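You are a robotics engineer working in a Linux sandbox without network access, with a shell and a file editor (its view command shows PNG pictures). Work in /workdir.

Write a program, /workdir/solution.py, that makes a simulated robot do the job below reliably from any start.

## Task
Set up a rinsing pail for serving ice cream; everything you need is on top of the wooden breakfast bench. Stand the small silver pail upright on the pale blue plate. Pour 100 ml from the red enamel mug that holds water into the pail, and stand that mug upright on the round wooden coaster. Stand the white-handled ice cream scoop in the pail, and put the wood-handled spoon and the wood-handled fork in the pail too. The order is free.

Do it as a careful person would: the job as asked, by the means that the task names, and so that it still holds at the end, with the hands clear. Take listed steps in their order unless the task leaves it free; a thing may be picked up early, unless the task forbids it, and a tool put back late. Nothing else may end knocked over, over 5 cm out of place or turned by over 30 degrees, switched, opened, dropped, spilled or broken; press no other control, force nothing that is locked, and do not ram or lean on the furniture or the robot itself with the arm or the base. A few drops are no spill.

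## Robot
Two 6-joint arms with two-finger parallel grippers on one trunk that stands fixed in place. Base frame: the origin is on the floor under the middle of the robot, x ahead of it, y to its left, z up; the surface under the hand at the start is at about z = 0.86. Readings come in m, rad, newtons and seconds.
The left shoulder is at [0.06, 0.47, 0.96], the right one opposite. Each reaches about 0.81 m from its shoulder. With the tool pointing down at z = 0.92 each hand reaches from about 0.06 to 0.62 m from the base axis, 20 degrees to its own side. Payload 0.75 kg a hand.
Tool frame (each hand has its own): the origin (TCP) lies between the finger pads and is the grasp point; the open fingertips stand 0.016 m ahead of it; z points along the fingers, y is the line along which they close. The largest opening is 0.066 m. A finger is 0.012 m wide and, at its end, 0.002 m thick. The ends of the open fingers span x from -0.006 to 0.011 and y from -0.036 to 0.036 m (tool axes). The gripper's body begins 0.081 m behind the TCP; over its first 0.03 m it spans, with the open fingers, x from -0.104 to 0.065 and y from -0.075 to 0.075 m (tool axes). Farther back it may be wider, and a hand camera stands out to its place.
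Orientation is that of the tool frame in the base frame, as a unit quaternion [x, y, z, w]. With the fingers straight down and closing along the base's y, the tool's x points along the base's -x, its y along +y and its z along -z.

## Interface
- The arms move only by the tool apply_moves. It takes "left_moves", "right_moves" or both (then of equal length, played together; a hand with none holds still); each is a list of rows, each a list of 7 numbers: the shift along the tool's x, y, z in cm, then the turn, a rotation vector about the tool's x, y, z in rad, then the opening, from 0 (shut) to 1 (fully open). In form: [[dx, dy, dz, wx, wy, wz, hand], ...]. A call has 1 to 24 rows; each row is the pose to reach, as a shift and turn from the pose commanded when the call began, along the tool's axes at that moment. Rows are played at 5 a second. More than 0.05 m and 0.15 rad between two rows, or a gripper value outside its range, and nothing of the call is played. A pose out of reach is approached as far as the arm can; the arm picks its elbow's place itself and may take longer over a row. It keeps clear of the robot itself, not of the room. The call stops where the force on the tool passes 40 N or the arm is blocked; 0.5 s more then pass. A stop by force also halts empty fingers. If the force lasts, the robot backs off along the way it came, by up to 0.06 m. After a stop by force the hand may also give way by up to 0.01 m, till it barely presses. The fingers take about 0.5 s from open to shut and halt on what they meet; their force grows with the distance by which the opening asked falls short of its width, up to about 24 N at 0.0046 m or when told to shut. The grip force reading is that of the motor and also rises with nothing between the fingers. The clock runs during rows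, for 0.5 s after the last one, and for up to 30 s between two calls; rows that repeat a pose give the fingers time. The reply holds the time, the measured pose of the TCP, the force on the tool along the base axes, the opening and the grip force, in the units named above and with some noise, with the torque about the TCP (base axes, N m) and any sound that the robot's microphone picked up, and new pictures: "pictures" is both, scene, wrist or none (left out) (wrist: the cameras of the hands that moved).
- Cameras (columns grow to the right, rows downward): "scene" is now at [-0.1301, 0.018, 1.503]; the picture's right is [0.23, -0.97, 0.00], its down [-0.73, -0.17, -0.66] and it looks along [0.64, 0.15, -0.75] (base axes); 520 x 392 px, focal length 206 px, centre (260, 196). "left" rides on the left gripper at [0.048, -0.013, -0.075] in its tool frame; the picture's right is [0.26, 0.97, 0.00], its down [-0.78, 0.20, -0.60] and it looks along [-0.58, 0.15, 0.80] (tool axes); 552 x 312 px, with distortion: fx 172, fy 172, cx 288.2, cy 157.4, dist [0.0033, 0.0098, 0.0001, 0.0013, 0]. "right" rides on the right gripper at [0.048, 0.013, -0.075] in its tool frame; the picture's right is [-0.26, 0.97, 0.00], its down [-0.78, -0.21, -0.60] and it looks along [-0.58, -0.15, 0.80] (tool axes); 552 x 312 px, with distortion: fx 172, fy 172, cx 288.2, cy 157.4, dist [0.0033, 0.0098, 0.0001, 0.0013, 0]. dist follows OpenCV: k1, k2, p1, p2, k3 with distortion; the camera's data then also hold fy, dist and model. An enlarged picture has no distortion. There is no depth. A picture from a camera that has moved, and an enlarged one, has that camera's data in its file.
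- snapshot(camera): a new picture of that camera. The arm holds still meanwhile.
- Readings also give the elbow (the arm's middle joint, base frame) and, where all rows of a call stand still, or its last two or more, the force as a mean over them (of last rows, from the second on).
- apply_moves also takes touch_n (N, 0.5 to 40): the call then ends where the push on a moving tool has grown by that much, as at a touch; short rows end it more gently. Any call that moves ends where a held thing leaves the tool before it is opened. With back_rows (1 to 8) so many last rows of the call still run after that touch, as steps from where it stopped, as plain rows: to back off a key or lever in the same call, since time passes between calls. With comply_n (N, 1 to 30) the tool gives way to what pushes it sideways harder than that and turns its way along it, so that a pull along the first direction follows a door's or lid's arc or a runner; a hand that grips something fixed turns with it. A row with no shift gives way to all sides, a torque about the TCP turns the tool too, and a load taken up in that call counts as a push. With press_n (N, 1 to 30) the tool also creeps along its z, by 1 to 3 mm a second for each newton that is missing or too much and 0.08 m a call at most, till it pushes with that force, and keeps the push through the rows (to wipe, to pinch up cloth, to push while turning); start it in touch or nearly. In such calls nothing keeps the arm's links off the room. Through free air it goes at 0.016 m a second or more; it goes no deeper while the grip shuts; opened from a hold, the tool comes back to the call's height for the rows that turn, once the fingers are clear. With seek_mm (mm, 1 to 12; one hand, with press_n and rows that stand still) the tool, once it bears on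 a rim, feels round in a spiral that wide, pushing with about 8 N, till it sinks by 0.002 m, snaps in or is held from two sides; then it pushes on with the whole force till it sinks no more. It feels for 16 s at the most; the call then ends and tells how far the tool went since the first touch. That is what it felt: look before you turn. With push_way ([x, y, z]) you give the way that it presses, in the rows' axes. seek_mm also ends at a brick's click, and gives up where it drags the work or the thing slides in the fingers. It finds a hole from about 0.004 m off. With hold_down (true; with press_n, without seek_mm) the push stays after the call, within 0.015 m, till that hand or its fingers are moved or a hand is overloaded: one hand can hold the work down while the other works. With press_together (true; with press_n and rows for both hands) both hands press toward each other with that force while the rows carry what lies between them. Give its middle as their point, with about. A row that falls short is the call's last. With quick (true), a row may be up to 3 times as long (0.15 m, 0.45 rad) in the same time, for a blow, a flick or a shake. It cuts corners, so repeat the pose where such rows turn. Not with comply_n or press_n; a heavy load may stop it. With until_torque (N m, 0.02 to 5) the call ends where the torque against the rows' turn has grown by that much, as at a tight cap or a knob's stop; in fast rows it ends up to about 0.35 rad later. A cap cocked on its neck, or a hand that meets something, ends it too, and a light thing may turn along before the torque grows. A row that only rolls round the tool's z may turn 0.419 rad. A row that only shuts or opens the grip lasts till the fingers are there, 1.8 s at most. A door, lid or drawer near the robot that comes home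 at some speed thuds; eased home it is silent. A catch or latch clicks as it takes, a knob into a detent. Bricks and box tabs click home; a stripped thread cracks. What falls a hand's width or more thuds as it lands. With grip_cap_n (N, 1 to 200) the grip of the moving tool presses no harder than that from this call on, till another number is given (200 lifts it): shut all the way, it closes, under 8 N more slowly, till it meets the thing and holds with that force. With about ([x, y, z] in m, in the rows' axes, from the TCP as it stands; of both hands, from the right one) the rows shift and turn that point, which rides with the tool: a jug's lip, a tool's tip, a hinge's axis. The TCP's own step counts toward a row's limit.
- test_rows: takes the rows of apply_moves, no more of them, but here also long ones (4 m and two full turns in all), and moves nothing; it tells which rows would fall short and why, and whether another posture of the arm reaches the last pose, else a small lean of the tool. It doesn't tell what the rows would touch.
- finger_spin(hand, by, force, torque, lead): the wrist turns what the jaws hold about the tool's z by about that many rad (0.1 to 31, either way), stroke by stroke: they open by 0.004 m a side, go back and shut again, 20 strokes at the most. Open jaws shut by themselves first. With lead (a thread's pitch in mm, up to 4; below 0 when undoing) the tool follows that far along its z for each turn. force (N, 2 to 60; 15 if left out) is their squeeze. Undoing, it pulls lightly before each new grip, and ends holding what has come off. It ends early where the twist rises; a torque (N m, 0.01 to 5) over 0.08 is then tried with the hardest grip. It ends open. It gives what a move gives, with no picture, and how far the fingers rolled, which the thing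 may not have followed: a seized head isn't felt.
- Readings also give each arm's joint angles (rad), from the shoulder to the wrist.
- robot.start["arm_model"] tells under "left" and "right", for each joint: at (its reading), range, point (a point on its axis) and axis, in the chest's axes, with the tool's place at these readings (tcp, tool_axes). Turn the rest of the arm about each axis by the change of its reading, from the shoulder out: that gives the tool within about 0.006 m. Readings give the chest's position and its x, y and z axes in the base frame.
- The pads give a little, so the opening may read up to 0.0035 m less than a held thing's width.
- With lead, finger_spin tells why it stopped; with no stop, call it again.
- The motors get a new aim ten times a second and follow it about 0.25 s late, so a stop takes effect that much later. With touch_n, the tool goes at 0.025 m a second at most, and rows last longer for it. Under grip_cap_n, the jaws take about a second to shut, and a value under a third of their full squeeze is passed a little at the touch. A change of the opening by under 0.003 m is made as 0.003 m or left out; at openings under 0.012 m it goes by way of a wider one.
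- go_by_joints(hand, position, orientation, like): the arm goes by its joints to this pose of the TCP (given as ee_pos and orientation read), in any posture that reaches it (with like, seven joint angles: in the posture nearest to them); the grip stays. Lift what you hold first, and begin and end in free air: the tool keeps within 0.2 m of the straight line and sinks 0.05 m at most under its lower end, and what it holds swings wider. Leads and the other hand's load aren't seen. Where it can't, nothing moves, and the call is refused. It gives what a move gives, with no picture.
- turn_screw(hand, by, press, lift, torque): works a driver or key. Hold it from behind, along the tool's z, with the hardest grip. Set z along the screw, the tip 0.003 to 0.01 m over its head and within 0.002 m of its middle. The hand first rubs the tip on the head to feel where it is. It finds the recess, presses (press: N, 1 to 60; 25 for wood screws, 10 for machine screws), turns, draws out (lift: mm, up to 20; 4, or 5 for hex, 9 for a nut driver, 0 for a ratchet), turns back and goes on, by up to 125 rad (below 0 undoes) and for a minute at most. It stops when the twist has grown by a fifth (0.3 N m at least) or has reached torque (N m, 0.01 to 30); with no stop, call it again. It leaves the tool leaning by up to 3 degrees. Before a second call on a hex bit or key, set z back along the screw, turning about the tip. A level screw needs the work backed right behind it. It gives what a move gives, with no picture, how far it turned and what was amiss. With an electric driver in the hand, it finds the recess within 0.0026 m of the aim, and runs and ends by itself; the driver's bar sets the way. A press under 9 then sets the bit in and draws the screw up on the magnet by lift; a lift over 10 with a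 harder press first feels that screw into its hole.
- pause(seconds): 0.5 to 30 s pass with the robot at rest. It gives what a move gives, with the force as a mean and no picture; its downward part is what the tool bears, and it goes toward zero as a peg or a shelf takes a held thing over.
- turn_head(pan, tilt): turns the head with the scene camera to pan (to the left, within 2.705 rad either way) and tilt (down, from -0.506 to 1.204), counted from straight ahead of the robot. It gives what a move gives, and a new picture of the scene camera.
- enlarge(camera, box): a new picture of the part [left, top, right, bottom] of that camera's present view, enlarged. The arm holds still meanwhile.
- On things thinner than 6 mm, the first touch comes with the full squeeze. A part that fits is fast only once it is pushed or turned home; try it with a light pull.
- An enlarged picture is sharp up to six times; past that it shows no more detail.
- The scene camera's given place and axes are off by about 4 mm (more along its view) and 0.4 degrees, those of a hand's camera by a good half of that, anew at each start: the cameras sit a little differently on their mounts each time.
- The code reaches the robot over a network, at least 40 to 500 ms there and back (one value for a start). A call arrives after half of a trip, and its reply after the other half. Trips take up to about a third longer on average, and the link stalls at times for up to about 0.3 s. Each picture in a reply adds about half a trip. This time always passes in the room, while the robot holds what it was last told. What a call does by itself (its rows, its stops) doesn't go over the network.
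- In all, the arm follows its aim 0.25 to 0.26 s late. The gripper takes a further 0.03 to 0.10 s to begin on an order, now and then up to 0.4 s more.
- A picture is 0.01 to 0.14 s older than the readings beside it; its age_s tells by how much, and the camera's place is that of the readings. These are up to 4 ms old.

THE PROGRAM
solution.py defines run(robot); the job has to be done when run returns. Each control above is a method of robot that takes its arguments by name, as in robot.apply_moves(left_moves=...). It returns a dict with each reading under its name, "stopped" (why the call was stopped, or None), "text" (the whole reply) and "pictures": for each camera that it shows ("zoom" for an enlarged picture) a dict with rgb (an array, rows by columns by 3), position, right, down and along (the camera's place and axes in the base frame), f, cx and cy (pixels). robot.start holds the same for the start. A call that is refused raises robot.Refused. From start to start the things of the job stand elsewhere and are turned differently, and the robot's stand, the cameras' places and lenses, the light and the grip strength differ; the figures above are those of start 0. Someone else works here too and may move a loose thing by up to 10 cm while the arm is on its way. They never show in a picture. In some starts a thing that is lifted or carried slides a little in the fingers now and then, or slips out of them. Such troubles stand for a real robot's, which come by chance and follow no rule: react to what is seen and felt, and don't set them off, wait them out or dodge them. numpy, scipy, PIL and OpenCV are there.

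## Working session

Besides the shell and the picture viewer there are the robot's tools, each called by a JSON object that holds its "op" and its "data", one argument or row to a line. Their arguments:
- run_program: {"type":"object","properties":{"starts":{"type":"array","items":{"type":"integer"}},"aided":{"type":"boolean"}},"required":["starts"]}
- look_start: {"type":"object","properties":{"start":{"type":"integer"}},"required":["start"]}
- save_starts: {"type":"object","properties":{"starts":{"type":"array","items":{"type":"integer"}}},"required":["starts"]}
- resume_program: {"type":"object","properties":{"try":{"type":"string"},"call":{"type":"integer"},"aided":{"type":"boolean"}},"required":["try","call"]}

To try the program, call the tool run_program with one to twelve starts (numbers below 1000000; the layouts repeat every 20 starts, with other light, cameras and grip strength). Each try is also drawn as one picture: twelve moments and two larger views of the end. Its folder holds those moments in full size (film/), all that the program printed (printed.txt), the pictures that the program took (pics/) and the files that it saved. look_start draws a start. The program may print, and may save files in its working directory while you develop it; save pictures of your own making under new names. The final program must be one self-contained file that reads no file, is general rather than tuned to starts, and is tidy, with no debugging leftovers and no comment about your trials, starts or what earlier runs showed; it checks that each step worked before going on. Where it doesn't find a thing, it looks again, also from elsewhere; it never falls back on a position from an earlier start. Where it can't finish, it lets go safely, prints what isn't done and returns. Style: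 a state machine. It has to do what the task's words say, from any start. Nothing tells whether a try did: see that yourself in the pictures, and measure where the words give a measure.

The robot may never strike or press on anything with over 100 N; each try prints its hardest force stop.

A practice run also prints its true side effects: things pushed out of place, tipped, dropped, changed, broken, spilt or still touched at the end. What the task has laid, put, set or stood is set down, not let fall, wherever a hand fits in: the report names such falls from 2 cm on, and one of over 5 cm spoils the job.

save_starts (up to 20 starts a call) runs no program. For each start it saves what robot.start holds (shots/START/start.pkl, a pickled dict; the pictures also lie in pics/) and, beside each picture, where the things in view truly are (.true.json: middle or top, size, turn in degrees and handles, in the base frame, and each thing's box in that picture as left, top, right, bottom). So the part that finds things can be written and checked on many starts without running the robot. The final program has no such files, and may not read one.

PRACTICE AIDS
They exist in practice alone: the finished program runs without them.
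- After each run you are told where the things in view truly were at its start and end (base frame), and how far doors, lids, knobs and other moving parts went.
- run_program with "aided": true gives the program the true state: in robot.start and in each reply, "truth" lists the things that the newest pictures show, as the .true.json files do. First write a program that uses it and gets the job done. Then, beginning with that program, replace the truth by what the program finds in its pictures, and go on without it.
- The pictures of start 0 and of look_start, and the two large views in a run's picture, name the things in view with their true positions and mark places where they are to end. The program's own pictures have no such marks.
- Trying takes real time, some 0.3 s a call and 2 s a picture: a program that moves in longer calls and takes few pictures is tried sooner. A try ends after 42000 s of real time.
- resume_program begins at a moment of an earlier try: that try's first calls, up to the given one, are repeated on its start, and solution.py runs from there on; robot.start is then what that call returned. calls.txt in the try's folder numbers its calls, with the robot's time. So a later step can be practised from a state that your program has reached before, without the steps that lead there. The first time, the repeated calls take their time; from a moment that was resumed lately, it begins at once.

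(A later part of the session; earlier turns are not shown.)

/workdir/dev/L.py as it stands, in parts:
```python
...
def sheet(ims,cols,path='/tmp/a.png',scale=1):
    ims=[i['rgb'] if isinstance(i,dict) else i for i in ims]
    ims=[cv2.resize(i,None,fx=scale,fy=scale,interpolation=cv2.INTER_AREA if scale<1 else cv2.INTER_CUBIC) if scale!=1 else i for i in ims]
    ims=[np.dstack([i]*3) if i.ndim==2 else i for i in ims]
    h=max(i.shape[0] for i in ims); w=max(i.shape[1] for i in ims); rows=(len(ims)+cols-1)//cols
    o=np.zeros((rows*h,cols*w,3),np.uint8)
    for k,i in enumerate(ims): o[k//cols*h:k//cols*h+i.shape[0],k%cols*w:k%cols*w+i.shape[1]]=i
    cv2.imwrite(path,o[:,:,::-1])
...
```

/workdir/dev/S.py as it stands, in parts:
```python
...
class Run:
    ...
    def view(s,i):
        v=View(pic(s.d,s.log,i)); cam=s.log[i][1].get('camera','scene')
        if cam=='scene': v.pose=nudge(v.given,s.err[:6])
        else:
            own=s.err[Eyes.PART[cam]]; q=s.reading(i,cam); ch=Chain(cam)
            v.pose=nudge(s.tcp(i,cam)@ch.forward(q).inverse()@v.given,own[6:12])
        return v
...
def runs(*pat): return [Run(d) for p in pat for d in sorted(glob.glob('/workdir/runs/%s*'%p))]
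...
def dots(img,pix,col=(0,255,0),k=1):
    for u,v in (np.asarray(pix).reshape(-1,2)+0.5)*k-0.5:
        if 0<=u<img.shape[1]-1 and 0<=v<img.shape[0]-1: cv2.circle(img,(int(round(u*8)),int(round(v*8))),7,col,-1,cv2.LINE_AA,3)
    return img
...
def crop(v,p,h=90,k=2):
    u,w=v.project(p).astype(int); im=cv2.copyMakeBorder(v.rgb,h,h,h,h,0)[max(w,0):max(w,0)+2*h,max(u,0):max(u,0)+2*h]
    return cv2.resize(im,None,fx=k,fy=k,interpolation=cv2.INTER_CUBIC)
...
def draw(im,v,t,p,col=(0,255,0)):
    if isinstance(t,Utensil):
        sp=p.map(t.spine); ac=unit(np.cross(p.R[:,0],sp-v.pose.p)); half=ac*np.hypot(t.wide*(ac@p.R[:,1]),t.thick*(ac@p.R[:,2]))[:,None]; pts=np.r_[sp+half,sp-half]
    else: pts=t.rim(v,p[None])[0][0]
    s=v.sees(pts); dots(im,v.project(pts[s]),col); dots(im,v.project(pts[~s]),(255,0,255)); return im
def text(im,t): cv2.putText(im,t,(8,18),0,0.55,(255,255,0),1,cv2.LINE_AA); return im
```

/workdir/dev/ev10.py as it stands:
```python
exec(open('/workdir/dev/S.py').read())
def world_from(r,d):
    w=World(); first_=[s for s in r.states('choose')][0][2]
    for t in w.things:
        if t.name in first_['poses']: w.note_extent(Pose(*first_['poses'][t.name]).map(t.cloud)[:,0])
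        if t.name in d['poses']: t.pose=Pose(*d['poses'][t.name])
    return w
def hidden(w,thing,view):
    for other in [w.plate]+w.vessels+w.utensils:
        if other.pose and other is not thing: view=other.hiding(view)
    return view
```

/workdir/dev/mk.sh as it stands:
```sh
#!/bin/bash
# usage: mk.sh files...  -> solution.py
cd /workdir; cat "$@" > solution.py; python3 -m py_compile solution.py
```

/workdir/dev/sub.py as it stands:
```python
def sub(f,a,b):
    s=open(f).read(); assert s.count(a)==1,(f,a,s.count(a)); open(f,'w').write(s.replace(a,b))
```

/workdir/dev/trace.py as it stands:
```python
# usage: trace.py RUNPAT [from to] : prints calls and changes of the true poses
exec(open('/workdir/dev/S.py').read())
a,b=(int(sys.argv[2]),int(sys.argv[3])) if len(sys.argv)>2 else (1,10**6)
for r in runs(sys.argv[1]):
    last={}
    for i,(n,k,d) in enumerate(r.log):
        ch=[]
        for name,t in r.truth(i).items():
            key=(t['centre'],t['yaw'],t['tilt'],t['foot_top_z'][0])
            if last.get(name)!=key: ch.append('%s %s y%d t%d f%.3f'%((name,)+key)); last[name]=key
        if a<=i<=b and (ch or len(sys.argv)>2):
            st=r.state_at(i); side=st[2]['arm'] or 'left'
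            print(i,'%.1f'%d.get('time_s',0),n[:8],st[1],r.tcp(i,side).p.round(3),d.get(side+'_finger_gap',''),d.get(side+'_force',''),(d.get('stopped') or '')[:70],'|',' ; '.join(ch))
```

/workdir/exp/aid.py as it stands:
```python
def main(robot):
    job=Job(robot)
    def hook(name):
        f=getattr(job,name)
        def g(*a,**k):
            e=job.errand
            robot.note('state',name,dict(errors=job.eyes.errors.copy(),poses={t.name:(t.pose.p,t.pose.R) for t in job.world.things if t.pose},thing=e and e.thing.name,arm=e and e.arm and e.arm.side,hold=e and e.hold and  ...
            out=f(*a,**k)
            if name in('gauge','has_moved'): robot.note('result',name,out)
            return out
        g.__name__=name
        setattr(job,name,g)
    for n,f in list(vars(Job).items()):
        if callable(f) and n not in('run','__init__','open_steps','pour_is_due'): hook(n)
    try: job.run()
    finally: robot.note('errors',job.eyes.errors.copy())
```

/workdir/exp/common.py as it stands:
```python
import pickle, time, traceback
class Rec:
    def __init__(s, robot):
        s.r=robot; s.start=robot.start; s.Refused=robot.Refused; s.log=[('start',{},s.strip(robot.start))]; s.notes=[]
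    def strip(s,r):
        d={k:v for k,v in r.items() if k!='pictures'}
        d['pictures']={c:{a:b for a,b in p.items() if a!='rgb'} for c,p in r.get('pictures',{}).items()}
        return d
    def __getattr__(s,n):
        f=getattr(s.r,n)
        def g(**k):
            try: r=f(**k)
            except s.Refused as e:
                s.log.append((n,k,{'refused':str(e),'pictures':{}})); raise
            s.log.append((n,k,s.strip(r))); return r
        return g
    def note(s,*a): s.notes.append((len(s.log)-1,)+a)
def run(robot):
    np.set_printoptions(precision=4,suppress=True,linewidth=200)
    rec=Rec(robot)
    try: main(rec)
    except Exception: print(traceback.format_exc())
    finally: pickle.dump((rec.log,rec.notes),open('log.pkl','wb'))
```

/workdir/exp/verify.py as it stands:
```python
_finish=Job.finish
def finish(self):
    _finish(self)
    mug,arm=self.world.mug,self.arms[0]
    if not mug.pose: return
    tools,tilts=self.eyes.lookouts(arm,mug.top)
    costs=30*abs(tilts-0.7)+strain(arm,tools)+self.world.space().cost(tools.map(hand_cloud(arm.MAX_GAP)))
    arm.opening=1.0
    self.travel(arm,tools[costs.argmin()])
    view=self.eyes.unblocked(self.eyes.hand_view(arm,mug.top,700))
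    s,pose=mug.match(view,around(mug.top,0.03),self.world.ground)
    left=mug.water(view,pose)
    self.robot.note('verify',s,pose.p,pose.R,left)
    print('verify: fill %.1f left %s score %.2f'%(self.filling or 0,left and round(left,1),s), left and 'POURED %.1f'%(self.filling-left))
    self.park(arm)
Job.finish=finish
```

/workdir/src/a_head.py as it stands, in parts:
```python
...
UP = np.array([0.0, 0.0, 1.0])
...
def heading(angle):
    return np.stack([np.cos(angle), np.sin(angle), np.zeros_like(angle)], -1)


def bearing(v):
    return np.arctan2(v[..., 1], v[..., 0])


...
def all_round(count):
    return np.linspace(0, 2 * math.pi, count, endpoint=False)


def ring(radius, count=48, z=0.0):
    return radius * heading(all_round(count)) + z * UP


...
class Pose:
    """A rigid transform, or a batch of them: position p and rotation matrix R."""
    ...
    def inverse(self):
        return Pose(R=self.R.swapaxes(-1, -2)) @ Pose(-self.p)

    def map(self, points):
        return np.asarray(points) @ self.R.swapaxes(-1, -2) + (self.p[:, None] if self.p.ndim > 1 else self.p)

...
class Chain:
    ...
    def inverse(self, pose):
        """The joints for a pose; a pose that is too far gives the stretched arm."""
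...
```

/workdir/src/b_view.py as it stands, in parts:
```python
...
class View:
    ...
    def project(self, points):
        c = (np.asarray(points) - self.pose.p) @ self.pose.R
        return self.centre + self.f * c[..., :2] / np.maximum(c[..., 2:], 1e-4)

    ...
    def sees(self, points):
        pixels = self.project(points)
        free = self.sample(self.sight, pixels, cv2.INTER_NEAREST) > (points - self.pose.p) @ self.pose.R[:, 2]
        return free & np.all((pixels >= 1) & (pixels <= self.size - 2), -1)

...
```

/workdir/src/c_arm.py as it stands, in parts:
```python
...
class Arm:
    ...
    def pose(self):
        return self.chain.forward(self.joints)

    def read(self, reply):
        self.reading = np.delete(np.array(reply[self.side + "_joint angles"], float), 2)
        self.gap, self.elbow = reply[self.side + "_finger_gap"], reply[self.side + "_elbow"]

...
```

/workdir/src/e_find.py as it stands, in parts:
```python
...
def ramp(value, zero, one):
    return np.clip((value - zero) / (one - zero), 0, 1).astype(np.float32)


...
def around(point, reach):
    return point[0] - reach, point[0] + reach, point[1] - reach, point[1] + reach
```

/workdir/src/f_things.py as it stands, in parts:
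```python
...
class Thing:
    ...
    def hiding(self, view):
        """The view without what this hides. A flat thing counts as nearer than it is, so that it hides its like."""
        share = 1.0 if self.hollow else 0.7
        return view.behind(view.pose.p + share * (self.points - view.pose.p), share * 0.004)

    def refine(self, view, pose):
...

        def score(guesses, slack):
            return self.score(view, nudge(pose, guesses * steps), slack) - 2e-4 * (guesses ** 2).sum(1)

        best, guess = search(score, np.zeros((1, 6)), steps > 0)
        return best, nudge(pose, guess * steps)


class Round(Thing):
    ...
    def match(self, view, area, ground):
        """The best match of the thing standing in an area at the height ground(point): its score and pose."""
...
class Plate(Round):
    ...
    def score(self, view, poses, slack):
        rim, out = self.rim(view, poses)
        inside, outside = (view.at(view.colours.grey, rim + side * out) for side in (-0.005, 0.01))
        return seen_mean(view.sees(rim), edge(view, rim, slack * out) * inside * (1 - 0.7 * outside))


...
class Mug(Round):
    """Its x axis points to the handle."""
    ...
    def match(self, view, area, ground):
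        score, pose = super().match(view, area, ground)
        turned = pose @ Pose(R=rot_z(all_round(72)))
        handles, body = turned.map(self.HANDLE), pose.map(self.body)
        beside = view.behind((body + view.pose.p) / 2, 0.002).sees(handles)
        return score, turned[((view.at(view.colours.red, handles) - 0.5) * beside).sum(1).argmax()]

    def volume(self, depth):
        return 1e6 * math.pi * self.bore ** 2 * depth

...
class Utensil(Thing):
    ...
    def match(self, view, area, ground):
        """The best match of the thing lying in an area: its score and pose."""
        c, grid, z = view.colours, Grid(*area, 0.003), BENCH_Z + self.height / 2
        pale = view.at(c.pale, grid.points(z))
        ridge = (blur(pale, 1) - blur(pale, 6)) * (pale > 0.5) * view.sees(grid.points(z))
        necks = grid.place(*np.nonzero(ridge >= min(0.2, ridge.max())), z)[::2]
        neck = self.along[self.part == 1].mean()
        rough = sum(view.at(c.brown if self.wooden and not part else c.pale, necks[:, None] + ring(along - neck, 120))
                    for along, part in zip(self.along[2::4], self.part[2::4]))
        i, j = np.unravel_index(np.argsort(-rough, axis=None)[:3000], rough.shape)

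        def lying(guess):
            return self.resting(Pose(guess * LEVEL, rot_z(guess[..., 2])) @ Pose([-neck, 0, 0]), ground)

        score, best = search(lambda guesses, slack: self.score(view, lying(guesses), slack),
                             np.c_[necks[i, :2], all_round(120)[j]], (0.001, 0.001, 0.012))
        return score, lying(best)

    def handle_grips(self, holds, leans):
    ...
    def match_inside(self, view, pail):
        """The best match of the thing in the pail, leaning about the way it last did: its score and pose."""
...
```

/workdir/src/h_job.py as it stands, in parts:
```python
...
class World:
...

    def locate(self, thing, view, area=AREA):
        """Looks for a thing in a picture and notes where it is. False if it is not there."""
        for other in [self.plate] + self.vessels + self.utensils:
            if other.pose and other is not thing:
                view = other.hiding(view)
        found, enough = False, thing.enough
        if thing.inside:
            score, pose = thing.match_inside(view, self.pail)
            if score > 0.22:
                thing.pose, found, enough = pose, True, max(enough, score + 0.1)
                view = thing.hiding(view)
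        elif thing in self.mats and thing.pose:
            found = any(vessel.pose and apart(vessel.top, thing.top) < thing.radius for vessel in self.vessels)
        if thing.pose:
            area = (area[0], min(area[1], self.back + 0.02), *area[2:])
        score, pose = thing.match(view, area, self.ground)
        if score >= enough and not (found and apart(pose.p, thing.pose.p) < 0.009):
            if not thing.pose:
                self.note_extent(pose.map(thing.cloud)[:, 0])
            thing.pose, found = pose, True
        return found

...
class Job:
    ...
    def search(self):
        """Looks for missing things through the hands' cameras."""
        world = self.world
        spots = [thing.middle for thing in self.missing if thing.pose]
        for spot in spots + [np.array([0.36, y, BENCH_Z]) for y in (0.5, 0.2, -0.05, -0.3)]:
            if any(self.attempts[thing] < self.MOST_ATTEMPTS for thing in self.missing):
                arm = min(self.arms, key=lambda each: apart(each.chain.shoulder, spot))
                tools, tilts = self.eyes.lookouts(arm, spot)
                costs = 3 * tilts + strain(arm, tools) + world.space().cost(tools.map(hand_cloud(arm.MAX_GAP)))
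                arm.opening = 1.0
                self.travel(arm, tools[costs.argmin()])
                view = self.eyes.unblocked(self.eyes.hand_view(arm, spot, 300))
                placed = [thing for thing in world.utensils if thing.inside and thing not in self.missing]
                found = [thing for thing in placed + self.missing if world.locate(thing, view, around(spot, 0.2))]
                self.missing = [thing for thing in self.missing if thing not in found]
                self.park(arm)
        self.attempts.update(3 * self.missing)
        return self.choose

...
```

View /tmp/a.png

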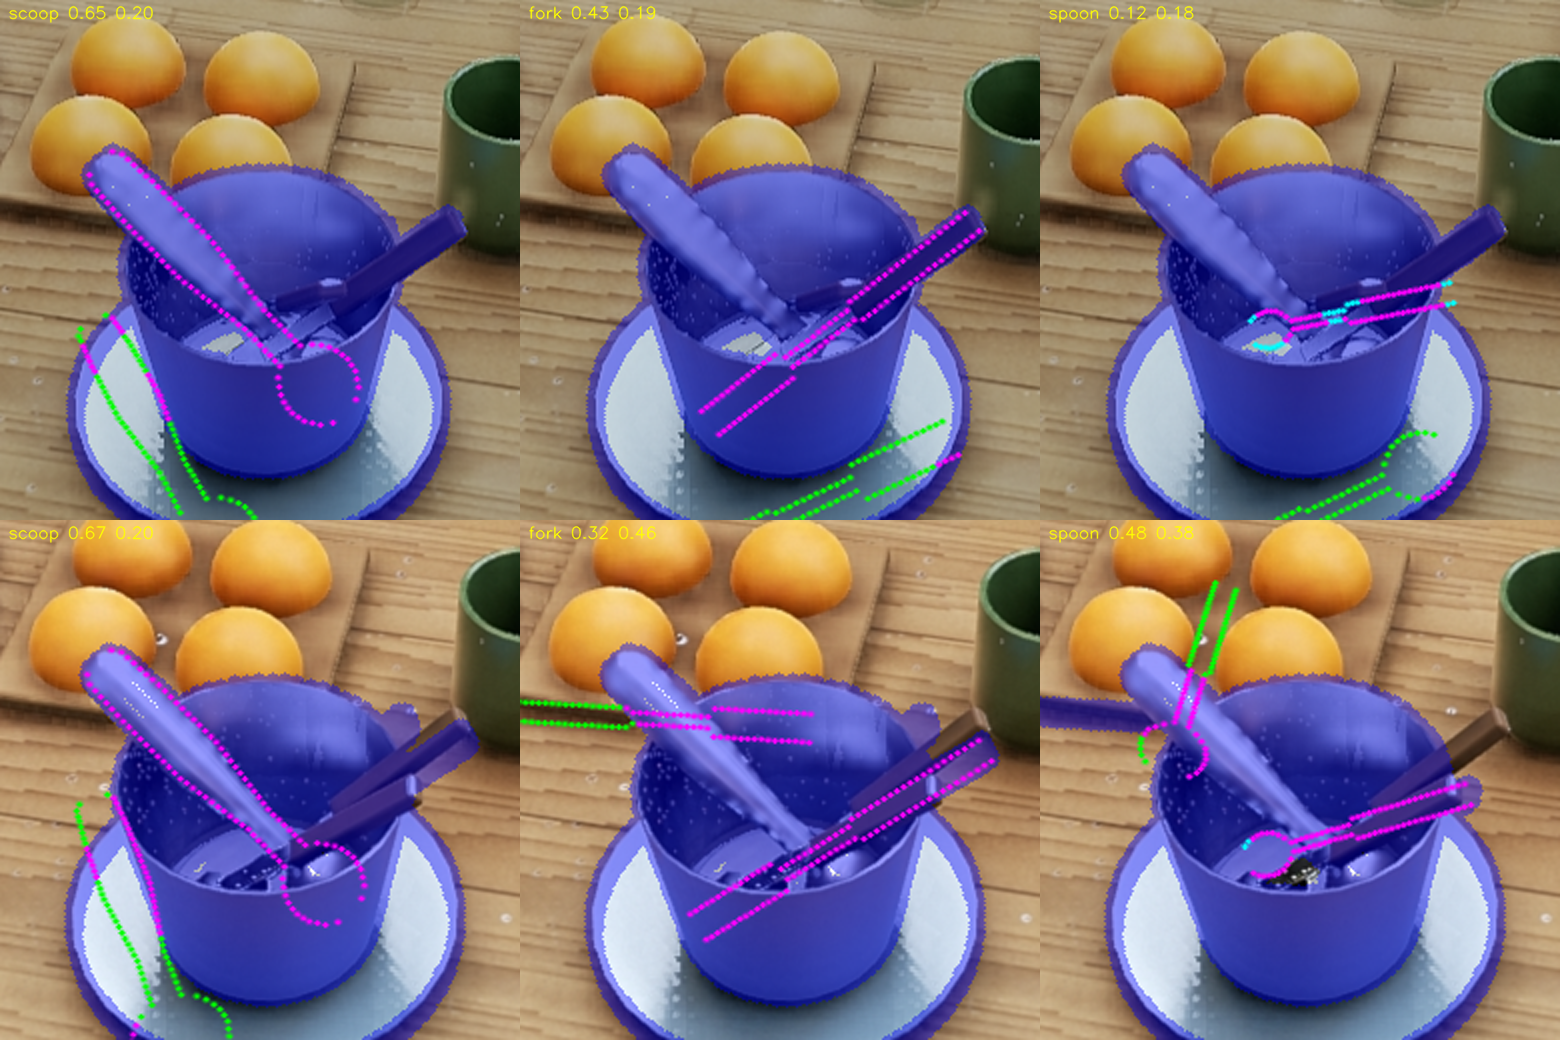

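```bash
cd /workdir; python3 dev/trace.py 029_start1107 | grep mug | cut -c1-200 | head -40; python3 - <<'E'
exec(open('/workdir/dev/ev10.py').read())
ims=[]
for r in runs('029'):
    n=[n for n in r.notes if n[1]=='verify'][0]; v=r.view(n[0]); m=Mug(); p=Pose(n[3],n[4])
    im=v.rgb.copy(); lv=n[5]/m.volume(1)+m.floor
    eye=p.inverse().map(v.pose.p)
    dots(im,v.project(p.map(m.bore*heading(bearing(-eye)+np.linspace(-1.2,1.2,7))+lv*UP)))
    c=copy.copy(v); c.rgb=im; ims.append(text(crop(c,p.map(UP*.065),105,2),'%s %.0f'%(r.name,n[5])))
sheet(ims,4)
E
```

```text
96 186.9 apply_mo take [0.406 0.373 0.927] 0.0055 [3.6, -1.8, 9.0]  | mug [0.376, 0.357, 0.898] y-73 t1 f0.859
97 188.7 apply_mo take [0.407 0.375 0.955] 0.0055 [2.4, -0.5, -11.2]  | mug [0.378, 0.358, 0.925] y-73 t1 f0.887
98 191.6 apply_mo bear [0.408 0.375 1.073] 0.0055 [-0.3, -1.8, -10.2]  | mug [0.378, 0.358, 1.043] y-73 t0 f1.005
99 194.9 apply_mo bear [0.331 0.218 1.073] 0.0055 [-10.1, 10.3, -10.9]  | mug [0.299, 0.204, 1.043] y-77 t1 f1.004
100 196.2 apply_mo bear [0.331 0.219 1.072] 0.0055 [0.0, -1.6, 3.3]  | mug [0.299, 0.205, 1.041] y-77 t1 f1.003
102 200.6 apply_mo has_moved [0.364 0.151 1.055] 0.0055 [8.6, -14.6, 1.4]  | mug [0.358, 0.137, 1.012] y-80 t39 f0.953
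103 203.3 apply_mo has_moved [0.338 0.152 1.053] 0.0055 [1.5, 0.0, 4.0]  | mug [0.357, 0.138, 1.014] y-85 t71 f0.957
105 210.4 apply_mo has_moved [0.331 0.219 1.072] 0.0053 [-0.2, -1.8, 2.6]  | mug [0.299, 0.206, 1.04] y-80 t3 f1.000
106 212.1 pause gauge [0.332 0.219 1.072] 0.0053 [-0.3, -1.4, 2.5]  | mug [0.299, 0.207, 1.04] y-80 t3 f1.000
109 215.2 apply_mo bear [0.331 0.22  1.072] 0.0053 [-6.9, 4.0, -5.1]  | mug [0.298, 0.208, 1.04] y-80 t3 f0.999
110 220.5 apply_mo bear [0.349 0.548 1.076] 0.0048 [-10.2, -4.8, -8.1]  | mug [0.319, 0.531, 1.043] y-73 t5 f1.000
111 223.7 apply_mo bear [0.347 0.547 0.968] 0.0048 [0.7, 1.2, 5.4]  | mug [0.318, 0.531, 0.935] y-73 t5 f0.893
113 226.0 apply_mo set_down [0.348 0.548 0.954] 0.0048 [1.1, -0.2, 4.9]  | mug [0.319, 0.53, 0.921] y-73 t5 f0.879
114 227.3 apply_mo set_down [0.348 0.548 0.951] 0.0048 [2.2, 2.3, 5.1]  | mug [0.318, 0.531, 0.918] y-73 t5 f0.876
115 228.7 apply_mo set_down [0.348 0.548 0.949] 0.0048 [0.8, -0.4, 3.4]  | mug [0.318, 0.53, 0.917] y-73 t5 f0.874
116 230.0 apply_mo set_down [0.348 0.547 0.947] 0.0048 [0.6, 0.6, 4.3]  | mug [0.318, 0.53, 0.914] y-73 t5 f0.871
117 231.3 apply_mo set_down [0.347 0.548 0.944] 0.0048 [-0.7, -0.2, 3.3]  | mug [0.318, 0.531, 0.91] y-73 t5 f0.868
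118 232.7 apply_mo set_down [0.348 0.548 0.941] 0.0048 [-2.1, 1.2, 5.5]  | mug [0.318, 0.531, 0.908] y-73 t5 f0.865
119 234.0 apply_mo set_down [0.349 0.549 0.94 ] 0.0048 [4.5, 1.5, 12.2]  | mug [0.319, 0.531, 0.908] y-74 t4 f0.865
120 235.5 apply_mo set_down [0.35  0.55  0.939] 0.0048 [4.4, 3.1, 15.1]  | mug [0.319, 0.532, 0.907] y-75 t3 f0.866
121 236.5 apply_mo set_down [0.349 0.55  0.939] 0.0048 [-2.3, 1.6, 4.4]  | mug [0.319, 0.532, 0.907] y-74 t3 f0.866
122 237.8 apply_mo let_go [0.348 0.548 0.938] 0.0129 [-2.4, -0.7, 2.4]  | mug [0.317, 0.534, 0.906] y-77 t0 f0.869
142 270.0 apply_mo take [0.279 0.549 0.938] 0.0032 [3.6, 1.1, 7.4]  | mug [0.317, 0.533, 0.907] y-80 t0 f0.869
143 271.8 apply_mo take [0.279 0.549 0.967] 0.0032 [2.2, 1.0, -10.5]  | mug [0.317, 0.533, 0.936] y-80 t0 f0.898
144 273.1 apply_mo bear [0.281 0.55  0.972] 0.0032 [3.8, -0.1, -11.0]  | mug [0.319, 0.534, 0.941] y-80 t1 f0.902
145 274.9 apply_mo bear [0.276 0.539 0.971] 0.0032 [10.3, 5.5, -0.2]  | mug [0.311, 0.516, 0.939] y-91 t0 f0.901
146 276.2 apply_mo bear [0.276 0.539 0.97 ] 0.0032 [-0.5, -1.7, 5.0]  | mug [0.312, 0.517, 0.939] y-91 t0 f0.901
148 278.6 apply_mo set_down [0.277 0.539 0.956] 0.0032 [-0.5, 0.9, 5.4]  | mug [0.312, 0.517, 0.924] y-91 t1 f0.886
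149 279.9 apply_mo set_down [0.277 0.539 0.954] 0.0032 [-1.0, 2.2, 5.4]  | mug [0.312, 0.517, 0.922] y-91 t1 f0.884
150 281.3 apply_mo set_down [0.278 0.539 0.951] 0.0032 [-2.2, 1.3, 0.9]  | mug [0.313, 0.517, 0.919] y-90 t1 f0.881
151 282.6 apply_mo set_down [0.277 0.539 0.949] 0.0032 [-0.7, -0.9, 5.4]  | mug [0.312, 0.517, 0.917] y-90 t1 f0.879
152 284.0 apply_mo set_down [0.277 0.539 0.946] 0.0032 [-0.1, -0.5, 5.1]  | mug [0.313, 0.517, 0.914] y-91 t1 f0.876
153 285.3 apply_mo set_down [0.278 0.538 0.943] 0.0032 [-0.2, 0.4, 5.9]  | mug [0.313, 0.516, 0.911] y-91 t0 f0.874
154 286.7 apply_mo set_down [0.278 0.539 0.94 ] 0.0032 [-0.7, 0.5, 5.2]  | mug [0.312, 0.516, 0.908] y-91 t0 f0.870
155 288.1 apply_mo set_down [0.278 0.539 0.938] 0.0032 [1.1, -0.5, 10.0]  | mug [0.312, 0.517, 0.907] y-91 t0 f0.869
156 289.6 apply_mo set_down [0.278 0.54  0.938] 0.0032 [-0.3, 3.4, 19.9]  | mug [0.313, 0.517, 0.907] y-91 t0 f0.869
158 291.7 apply_mo let_go [0.278 0.54  0.938] 0.0122 [-0.5, -0.1, 1.1]  | mug [0.313, 0.517, 0.906] y-91 t0 f0.869
```

View /tmp/a.png

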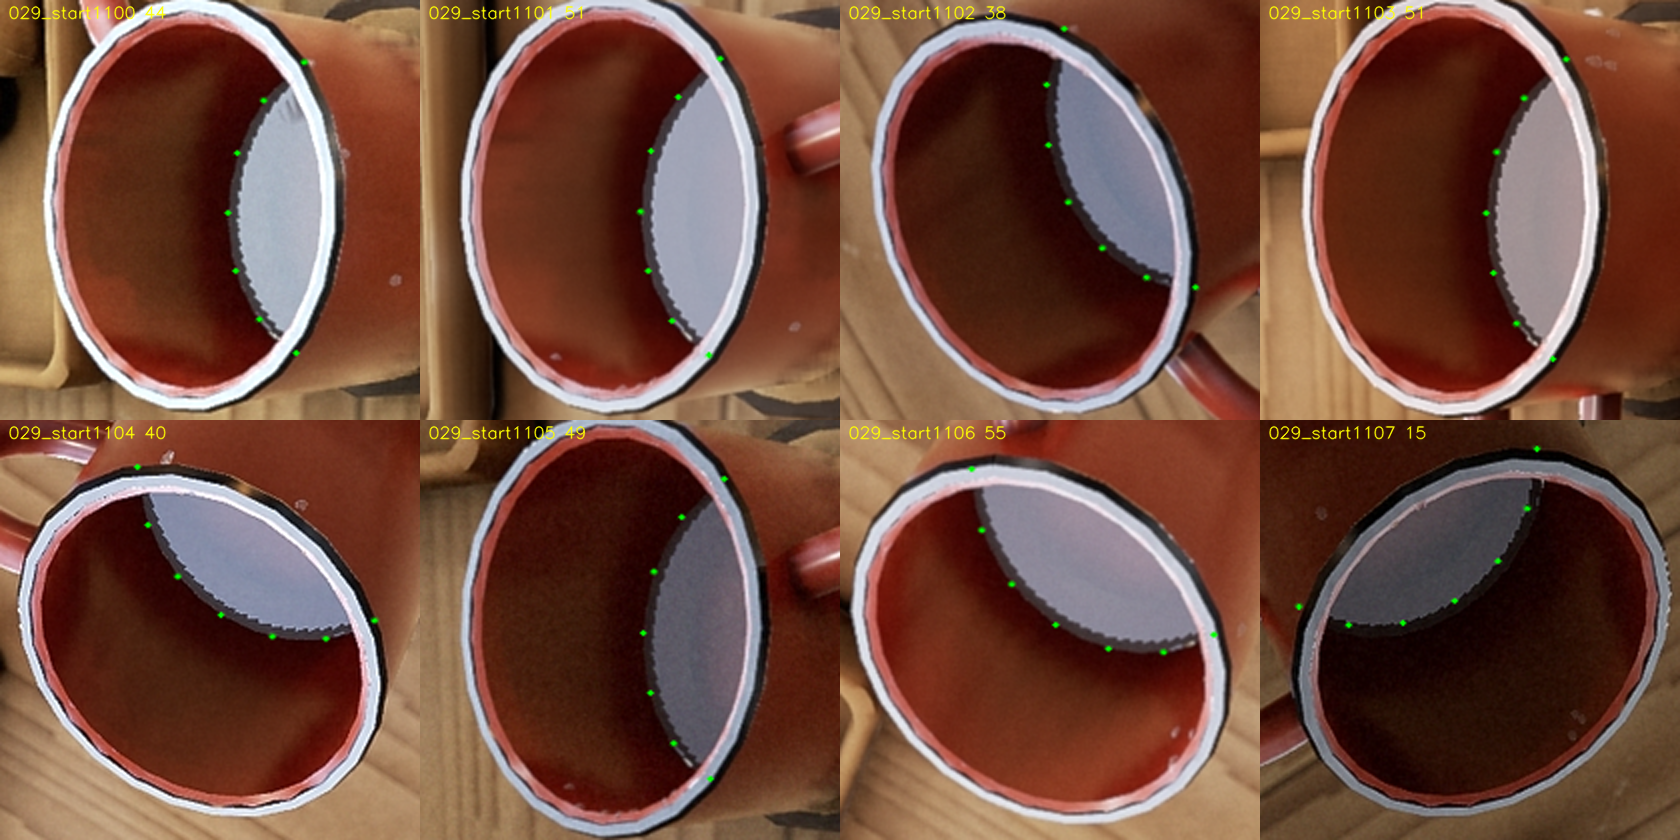

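```bash
cd /workdir; python3 - <<'E'
exec(open('dev/sub.py').read())
sub('src/f_things.py','''        """The best match of the thing lying in an area: its score and pose."""
''','''        """The best match of the thing lying in an area, with most of it in sight: its score and pose."""
''')
sub('src/f_things.py','''        score, best = search(lambda guesses, slack: self.score(view, lying(guesses), slack),
                             np.c_[necks[i, :2], all_round(120)[j]], (0.001, 0.001, 0.012))
        return score, lying(best)
''','''        def score(guesses, slack):
            poses = lying(guesses)
            return self.score(view, poses, slack) * ramp(view.sees(poses.map(self.spine)).mean(1), 0.3, 0.75)

        best, guess = search(score, np.c_[necks[i, :2], all_round(120)[j]], (0.001, 0.001, 0.012))
        return best, lying(guess)
''')
sub('src/h_job.py','''        for other in [self.plate] + self.vessels + self.utensils:
            if other.pose and other is not thing:
                view = other.hiding(view)
        found, enough = False, thing.enough
''','''        view = self.without_others(thing, view)
        found, enough = False, thing.enough
''')
sub('src/h_job.py','''    def locate(self, thing, view, area=AREA):
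''','''    def without_others(self, thing, view):
        """The view without what other things hide. In the pail they shift, so only those sought earlier count."""
        later = self.things[self.things.index(thing):]
        for other in [self.plate] + self.vessels + self.utensils:
            if other.pose and other is not thing and not (thing.inside and other.inside and other in later):
                view = other.hiding(view)
        return view

    def locate(self, thing, view, area=AREA):
''')
sub('src/h_job.py','''                placed = [thing for thing in world.utensils if thing.inside and thing not in self.missing]
                found = [thing for thing in placed + self.missing if world.locate(thing, view, around(spot, 0.2))]
''','''                sought = [thing for thing in world.things if thing.inside or thing in self.missing]
                found = [thing for thing in sought if world.locate(thing, view, around(spot, 0.2))]
''')
E
cat > dev/ev11.py <<'E'
# usage: ev11.py RUNS : utensil scores in every survey, replayed from the logged world before it
exec(open('/workdir/dev/ev10.py').read())
for r in runs(*sys.argv[1:]):
    print(r.name)
    for st in r.states('inspect'):
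        w=world_from(r,st[2]); k=[j for j,s in enumerate(r.surveys()) if s[0]>st[0]][0]; r.err=st[2]['errors']; v=r.sv(k); out=[]
        for t in sorted(w.things,key=lambda t:t.inside):
            if isinstance(t,Utensil):
                h=w.without_others(t,v); s=None
                if t.inside:
                    s,p=t.match_inside(h,w.pail); c=copy.copy(t); c.pose=p
                    if s>.22: h=c.hiding(h)
                s2,p2=t.match(h,(0.12,min(.64,w.back+.02),-.6,.8),w.ground)
                out.append('%s %s ly %.2f/%.2f'%(t.name,'IN %.2f'%s if s is not None else '       ',s2,h.sees(p2.map(t.spine)).mean()))
            w.locate(t,v)
        print('  %3d'%st[0],' | '.join(out))
E
export OMP_NUM_THREADS=1 OPENBLAS_NUM_THREADS=1; python3 dev/ev11.py 029_start110[0-3] > /tmp/o1 & python3 dev/ev11.py 029_start110[4-7] > /tmp/o2; wait; cat /tmp/o1 /tmp/o2
```

```text
029_start1100
   43 scoop         ly 0.55/1.00 | fork         ly 0.82/1.00 | spoon         ly 0.71/1.00
   80 scoop         ly 0.56/1.00 | fork         ly 0.81/1.00 | spoon         ly 0.77/1.00
  129 scoop         ly 0.56/1.00 | fork         ly 0.84/1.00 | spoon         ly 0.77/1.00
  157 fork         ly 0.81/1.00 | spoon         ly 0.77/1.00 | scoop IN 0.66 ly 0.22/0.77
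  194 spoon         ly 0.78/1.00 | scoop IN 0.64 ly 0.21/0.77 | fork IN 0.62 ly 0.18/0.74
  229 scoop IN 0.54 ly 0.22/0.77 | fork IN 0.67 ly 0.18/0.77 | spoon IN 0.12 ly 0.19/0.76
029_start1101
   43 scoop         ly 0.68/1.00 | fork         ly 0.88/1.00 | spoon         ly 0.76/1.00
   79 scoop         ly 0.68/1.00 | fork         ly 0.84/1.00 | spoon         ly 0.76/1.00
  127 scoop         ly 0.69/1.00 | fork         ly 0.84/1.00 | spoon         ly 0.76/1.00
  157 fork         ly 0.85/1.00 | spoon         ly 0.76/1.00 | scoop IN 0.78 ly 0.20/0.77
  195 spoon         ly 0.75/1.00 | scoop IN 0.72 ly 0.20/0.77 | fork IN 0.52 ly 0.19/0.85
  232 scoop IN 0.69 ly 0.20/0.79 | fork IN 0.51 ly 0.19/0.85 | spoon IN 0.09 ly 0.18/0.83
  250 fork         ly 0.19/0.85 | scoop IN 0.58 ly 0.19/0.79 | spoon IN 0.54 ly 0.18/0.85
  268 fork         ly 0.19/0.85 | scoop IN 0.59 ly 0.20/0.77 | spoon IN 0.54 ly 0.21/0.80
029_start1102
   43 scoop         ly 0.67/1.00 | fork         ly 0.84/1.00 | spoon         ly 0.75/1.00
   80 scoop         ly 0.66/1.00 | fork         ly 0.79/1.00 | spoon         ly 0.75/1.00
  130 scoop         ly 0.66/1.00 | fork         ly 0.80/1.00 | spoon         ly 0.76/1.00
  160 fork         ly 0.80/1.00 | spoon         ly 0.74/1.00 | scoop IN 0.79 ly 0.18/0.77
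  199 spoon         ly 0.75/1.00 | scoop IN 0.79 ly 0.18/0.77 | fork IN 0.37 ly 0.15/0.77
  237 scoop IN 0.66 ly 0.18/0.77 | fork IN 0.51 ly 0.15/0.85 | spoon IN 0.21 ly 0.16/0.76
029_start1103
   43 scoop         ly 0.62/1.00 | fork         ly 0.88/1.00 | spoon         ly 0.78/1.00
   78 scoop         ly 0.62/1.00 | fork         ly 0.83/1.00 | spoon         ly 0.78/1.00
  128 scoop         ly 0.61/1.00 | fork         ly 0.83/1.00 | spoon         ly 0.78/1.00
  161 fork         ly 0.83/1.00 | spoon         ly 0.78/1.00 | scoop IN 0.49 ly 0.21/0.77
  197 spoon         ly 0.77/1.00 | scoop IN 0.45 ly 0.22/0.81 | fork IN 0.54 ly 0.20/0.83
  235 scoop IN 0.42 ly 0.22/0.81 | fork IN 0.58 ly 0.19/0.85 | spoon IN 0.29 ly 0.22/1.00
029_start1104
   43 scoop         ly 0.52/1.00 | fork         ly 0.85/1.00 | spoon         ly 0.84/1.00
   79 scoop         ly 0.52/1.00 | fork         ly 0.84/1.00 | spoon         ly 0.84/1.00
  129 scoop         ly 0.52/1.00 | fork         ly 0.85/1.00 | spoon         ly 0.84/1.00
  157 fork         ly 0.85/1.00 | spoon         ly 0.84/1.00 | scoop IN 0.71 ly 0.20/0.77
  195 spoon         ly 0.84/1.00 | scoop IN 0.62 ly 0.20/0.77 | fork IN 0.52 ly 0.19/0.74
  230 scoop IN 0.58 ly 0.20/0.79 | fork IN 0.59 ly 0.19/0.74 | spoon IN 0.30 ly 0.32/1.00
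029_start1105
   43 scoop         ly 0.61/1.00 | fork         ly 0.84/1.00 | spoon         ly 0.81/1.00
   58 scoop         ly 0.61/1.00 | fork         ly 0.82/1.00 | spoon         ly 0.81/1.00
   95 scoop         ly 0.61/1.00 | fork         ly 0.82/1.00 | spoon         ly 0.81/1.00
  144 scoop         ly 0.61/1.00 | fork         ly 0.84/1.00 | spoon         ly 0.81/1.00
  174 fork         ly 0.84/1.00 | spoon         ly 0.81/1.00 | scoop IN 0.61 ly 0.25/0.79
  211 spoon         ly 0.81/1.00 | scoop IN 0.65 ly 0.26/0.79 | fork IN 0.40 ly 0.24/0.79
  247 scoop IN 0.60 ly 0.26/0.77 | fork IN 0.41 ly 0.26/0.87 | spoon IN 0.17 ly 0.28/0.98
029_start1106
   43 scoop         ly 0.74/1.00 | fork         ly 0.87/1.00 | spoon         ly 0.70/1.00
   79 scoop         ly 0.74/1.00 | fork         ly 0.80/1.00 | spoon         ly 0.70/1.00
  128 scoop         ly 0.73/1.00 | fork         ly 0.79/1.00 | spoon         ly 0.70/1.00
  158 fork         ly 0.79/1.00 | spoon         ly 0.70/1.00 | scoop IN 0.70 ly 0.20/0.79
  197 spoon         ly 0.70/1.00 | scoop IN 0.71 ly 0.20/0.77 | fork IN 0.50 ly 0.17/0.83
  238 scoop IN 0.57 ly 0.20/0.81 | fork IN 0.39 ly 0.24/0.81 | spoon IN 0.22 ly 0.26/0.80
  252 spoon         ly 0.27/0.93 | scoop IN 0.49 ly 0.19/0.79 | fork IN 0.35 ly 0.25/0.83
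  274 spoon         ly 0.24/0.90 | scoop IN 0.46 ly 0.17/0.79 | fork IN 0.38 ly 0.24/0.79
  300 spoon         ly 0.29/0.85 | scoop IN 0.50 ly 0.19/0.81 | fork IN 0.37 ly 0.27/0.81
  347 spoon         ly 0.24/0.85 | scoop IN 0.58 ly 0.19/0.79 | fork IN 0.39 ly 0.23/0.77
  382 fork         ly 0.25/0.81 | spoon         ly 0.27/0.85 | scoop IN 0.57 ly 0.20/0.81
  424 fork         ly 0.24/0.77 | spoon         ly 0.30/0.78 | scoop IN 0.58 ly 0.20/0.81
029_start1107
   43 scoop         ly 0.53/1.00 | fork         ly 0.77/1.00 | spoon         ly 0.78/1.00
   79 scoop         ly 0.54/1.00 | fork         ly 0.71/1.00 | spoon         ly 0.78/1.00
  127 scoop         ly 0.54/1.00 | fork         ly 0.72/1.00 | spoon         ly 0.78/1.00
  162 scoop         ly 0.54/1.00 | fork         ly 0.72/1.00 | spoon         ly 0.77/1.00
  193 fork         ly 0.70/1.00 | spoon         ly 0.79/1.00 | scoop IN 0.41 ly 0.23/0.79
  229 spoon         ly 0.78/1.00 | scoop IN 0.38 ly 0.23/0.79 | fork IN 0.51 ly 0.24/1.00
  266 scoop IN 0.37 ly 0.24/0.79 | fork IN 0.57 ly 0.24/1.00 | spoon IN 0.33 ly 0.26/1.00
```

```bash
cd /workdir && python3 - <<'E'
exec(open('/workdir/dev/ev10.py').read())
ims=[]
for name,call in (('029_start1101',236),('029_start1106',242)):
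    r=runs(name)[0]
    st=[s for s in r.states('inspect') if s[0]<call][-1]
    for i in r.pics():
        if i>call and r.kind(i)[1]==300:
            w=world_from(r,st[2]); v=r.mview(i)
            if v.sees(w.pail.top+ring(.07)).mean()<.8: continue
            im=v.rgb.copy(); sc=[]
            for t,col in zip(w.utensils,((0,255,0),(0,255,255),(255,255,0))):
                h=w.without_others(t,v); s,p=t.match_inside(h,w.pail); t.pose=p; sc.append('%.2f'%s); draw(im,h,t,p,col)
            c=copy.copy(v); c.rgb=im; ims.append(text(crop(c,w.pail.top,110,2),'%d %s'%(i,sc)))
sheet(ims[:12],4)
E
```

```text
Traceback (most recent call last):
  File "<stdin>", line 14, in <module>
  File "/workdir/dev/L.py", line 17, in sheet
    h=max(i.shape[0] for i in ims); w=max(i.shape[1] for i in ims); rows=(len(ims)+cols-1)//cols
ValueError: max() iterable argument is empty
```

View /tmp/a.png

```text
The path /tmp/a.png does not exist. Please provide a valid path.
```

```bash
cd /workdir && python3 - <<'E'
exec(open('/workdir/dev/ev10.py').read())
ims=[]
for name,call in (('029_start1101',236),('029_start1106',242)):
    r=runs(name)[0]
    st=[s for s in r.states('inspect') if s[0]<call][-1]
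    for i in r.pics():
        if i>call and r.log[i][0]=='enlarge' and r.kind(i)[0]!='scene':
            w=world_from(r,st[2]); v=r.mview(i); print(i,r.kind(i),v.size,v.sees(w.pail.top+ring(.07)).mean())
            if v.sees(w.pail.top+ring(.07)).mean()<.7: continue
            im=v.rgb.copy(); sc=[]
            for t,col in zip(w.utensils,((0,255,0),(0,255,255),(255,255,0))):
                h=w.without_others(t,v); s,p=t.match_inside(h,w.pail); t.pose=p; sc.append('%.2f'%s); draw(im,h,t,p,col)
            c=copy.copy(v); c.rgb=im; ims.append(text(crop(c,w.pail.top,220,1),'%d %s'%(i,sc)))
sheet(ims[:12],4)
E
```

```text
281 ('left', 300) [552 315] 0.20833333333333334
288 ('left', 300) [552 315] 0.0
295 ('left', 300) [552 315] 0.4791666666666667
303 ('right', 300) [552 315] 0.0
310 ('right', 300) [552 315] 0.0
316 ('left', 700) [552 315] 0.0
313 ('left', 300) [552 315] 0.125
319 ('left', 300) [552 315] 0.0
359 ('left', 300) [552 315] 0.0
394 ('left', 300) [552 315] 0.0
400 ('left', 300) [552 315] 0.0
436 ('left', 300) [552 315] 0.0
442 ('left', 300) [552 315] 0.0
448 ('left', 300) [552 315] 0.0
455 ('left', 300) [552 315] 0.5208333333333334
463 ('right', 300) [552 315] 0.0
470 ('right', 300) [552 315] 0.0
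476 ('left', 700) [552 315] 0.0Traceback (most recent call last):
  File "<stdin>", line 14, in <module>
  File "/workdir/dev/L.py", line 17, in sheet
    h=max(i.shape[0] for i in ims); w=max(i.shape[1] for i in ims); rows=(len(ims)+cols-1)//cols
ValueError: max() iterable argument is empty
```

View /tmp/a.png

```text
The path /tmp/a.png does not exist. Please provide a valid path.
```

```bash
cd /workdir && dev/mk.sh src/*.py exp/verify.py exp/common.py exp/aid.py
```

```text
(no output)
```

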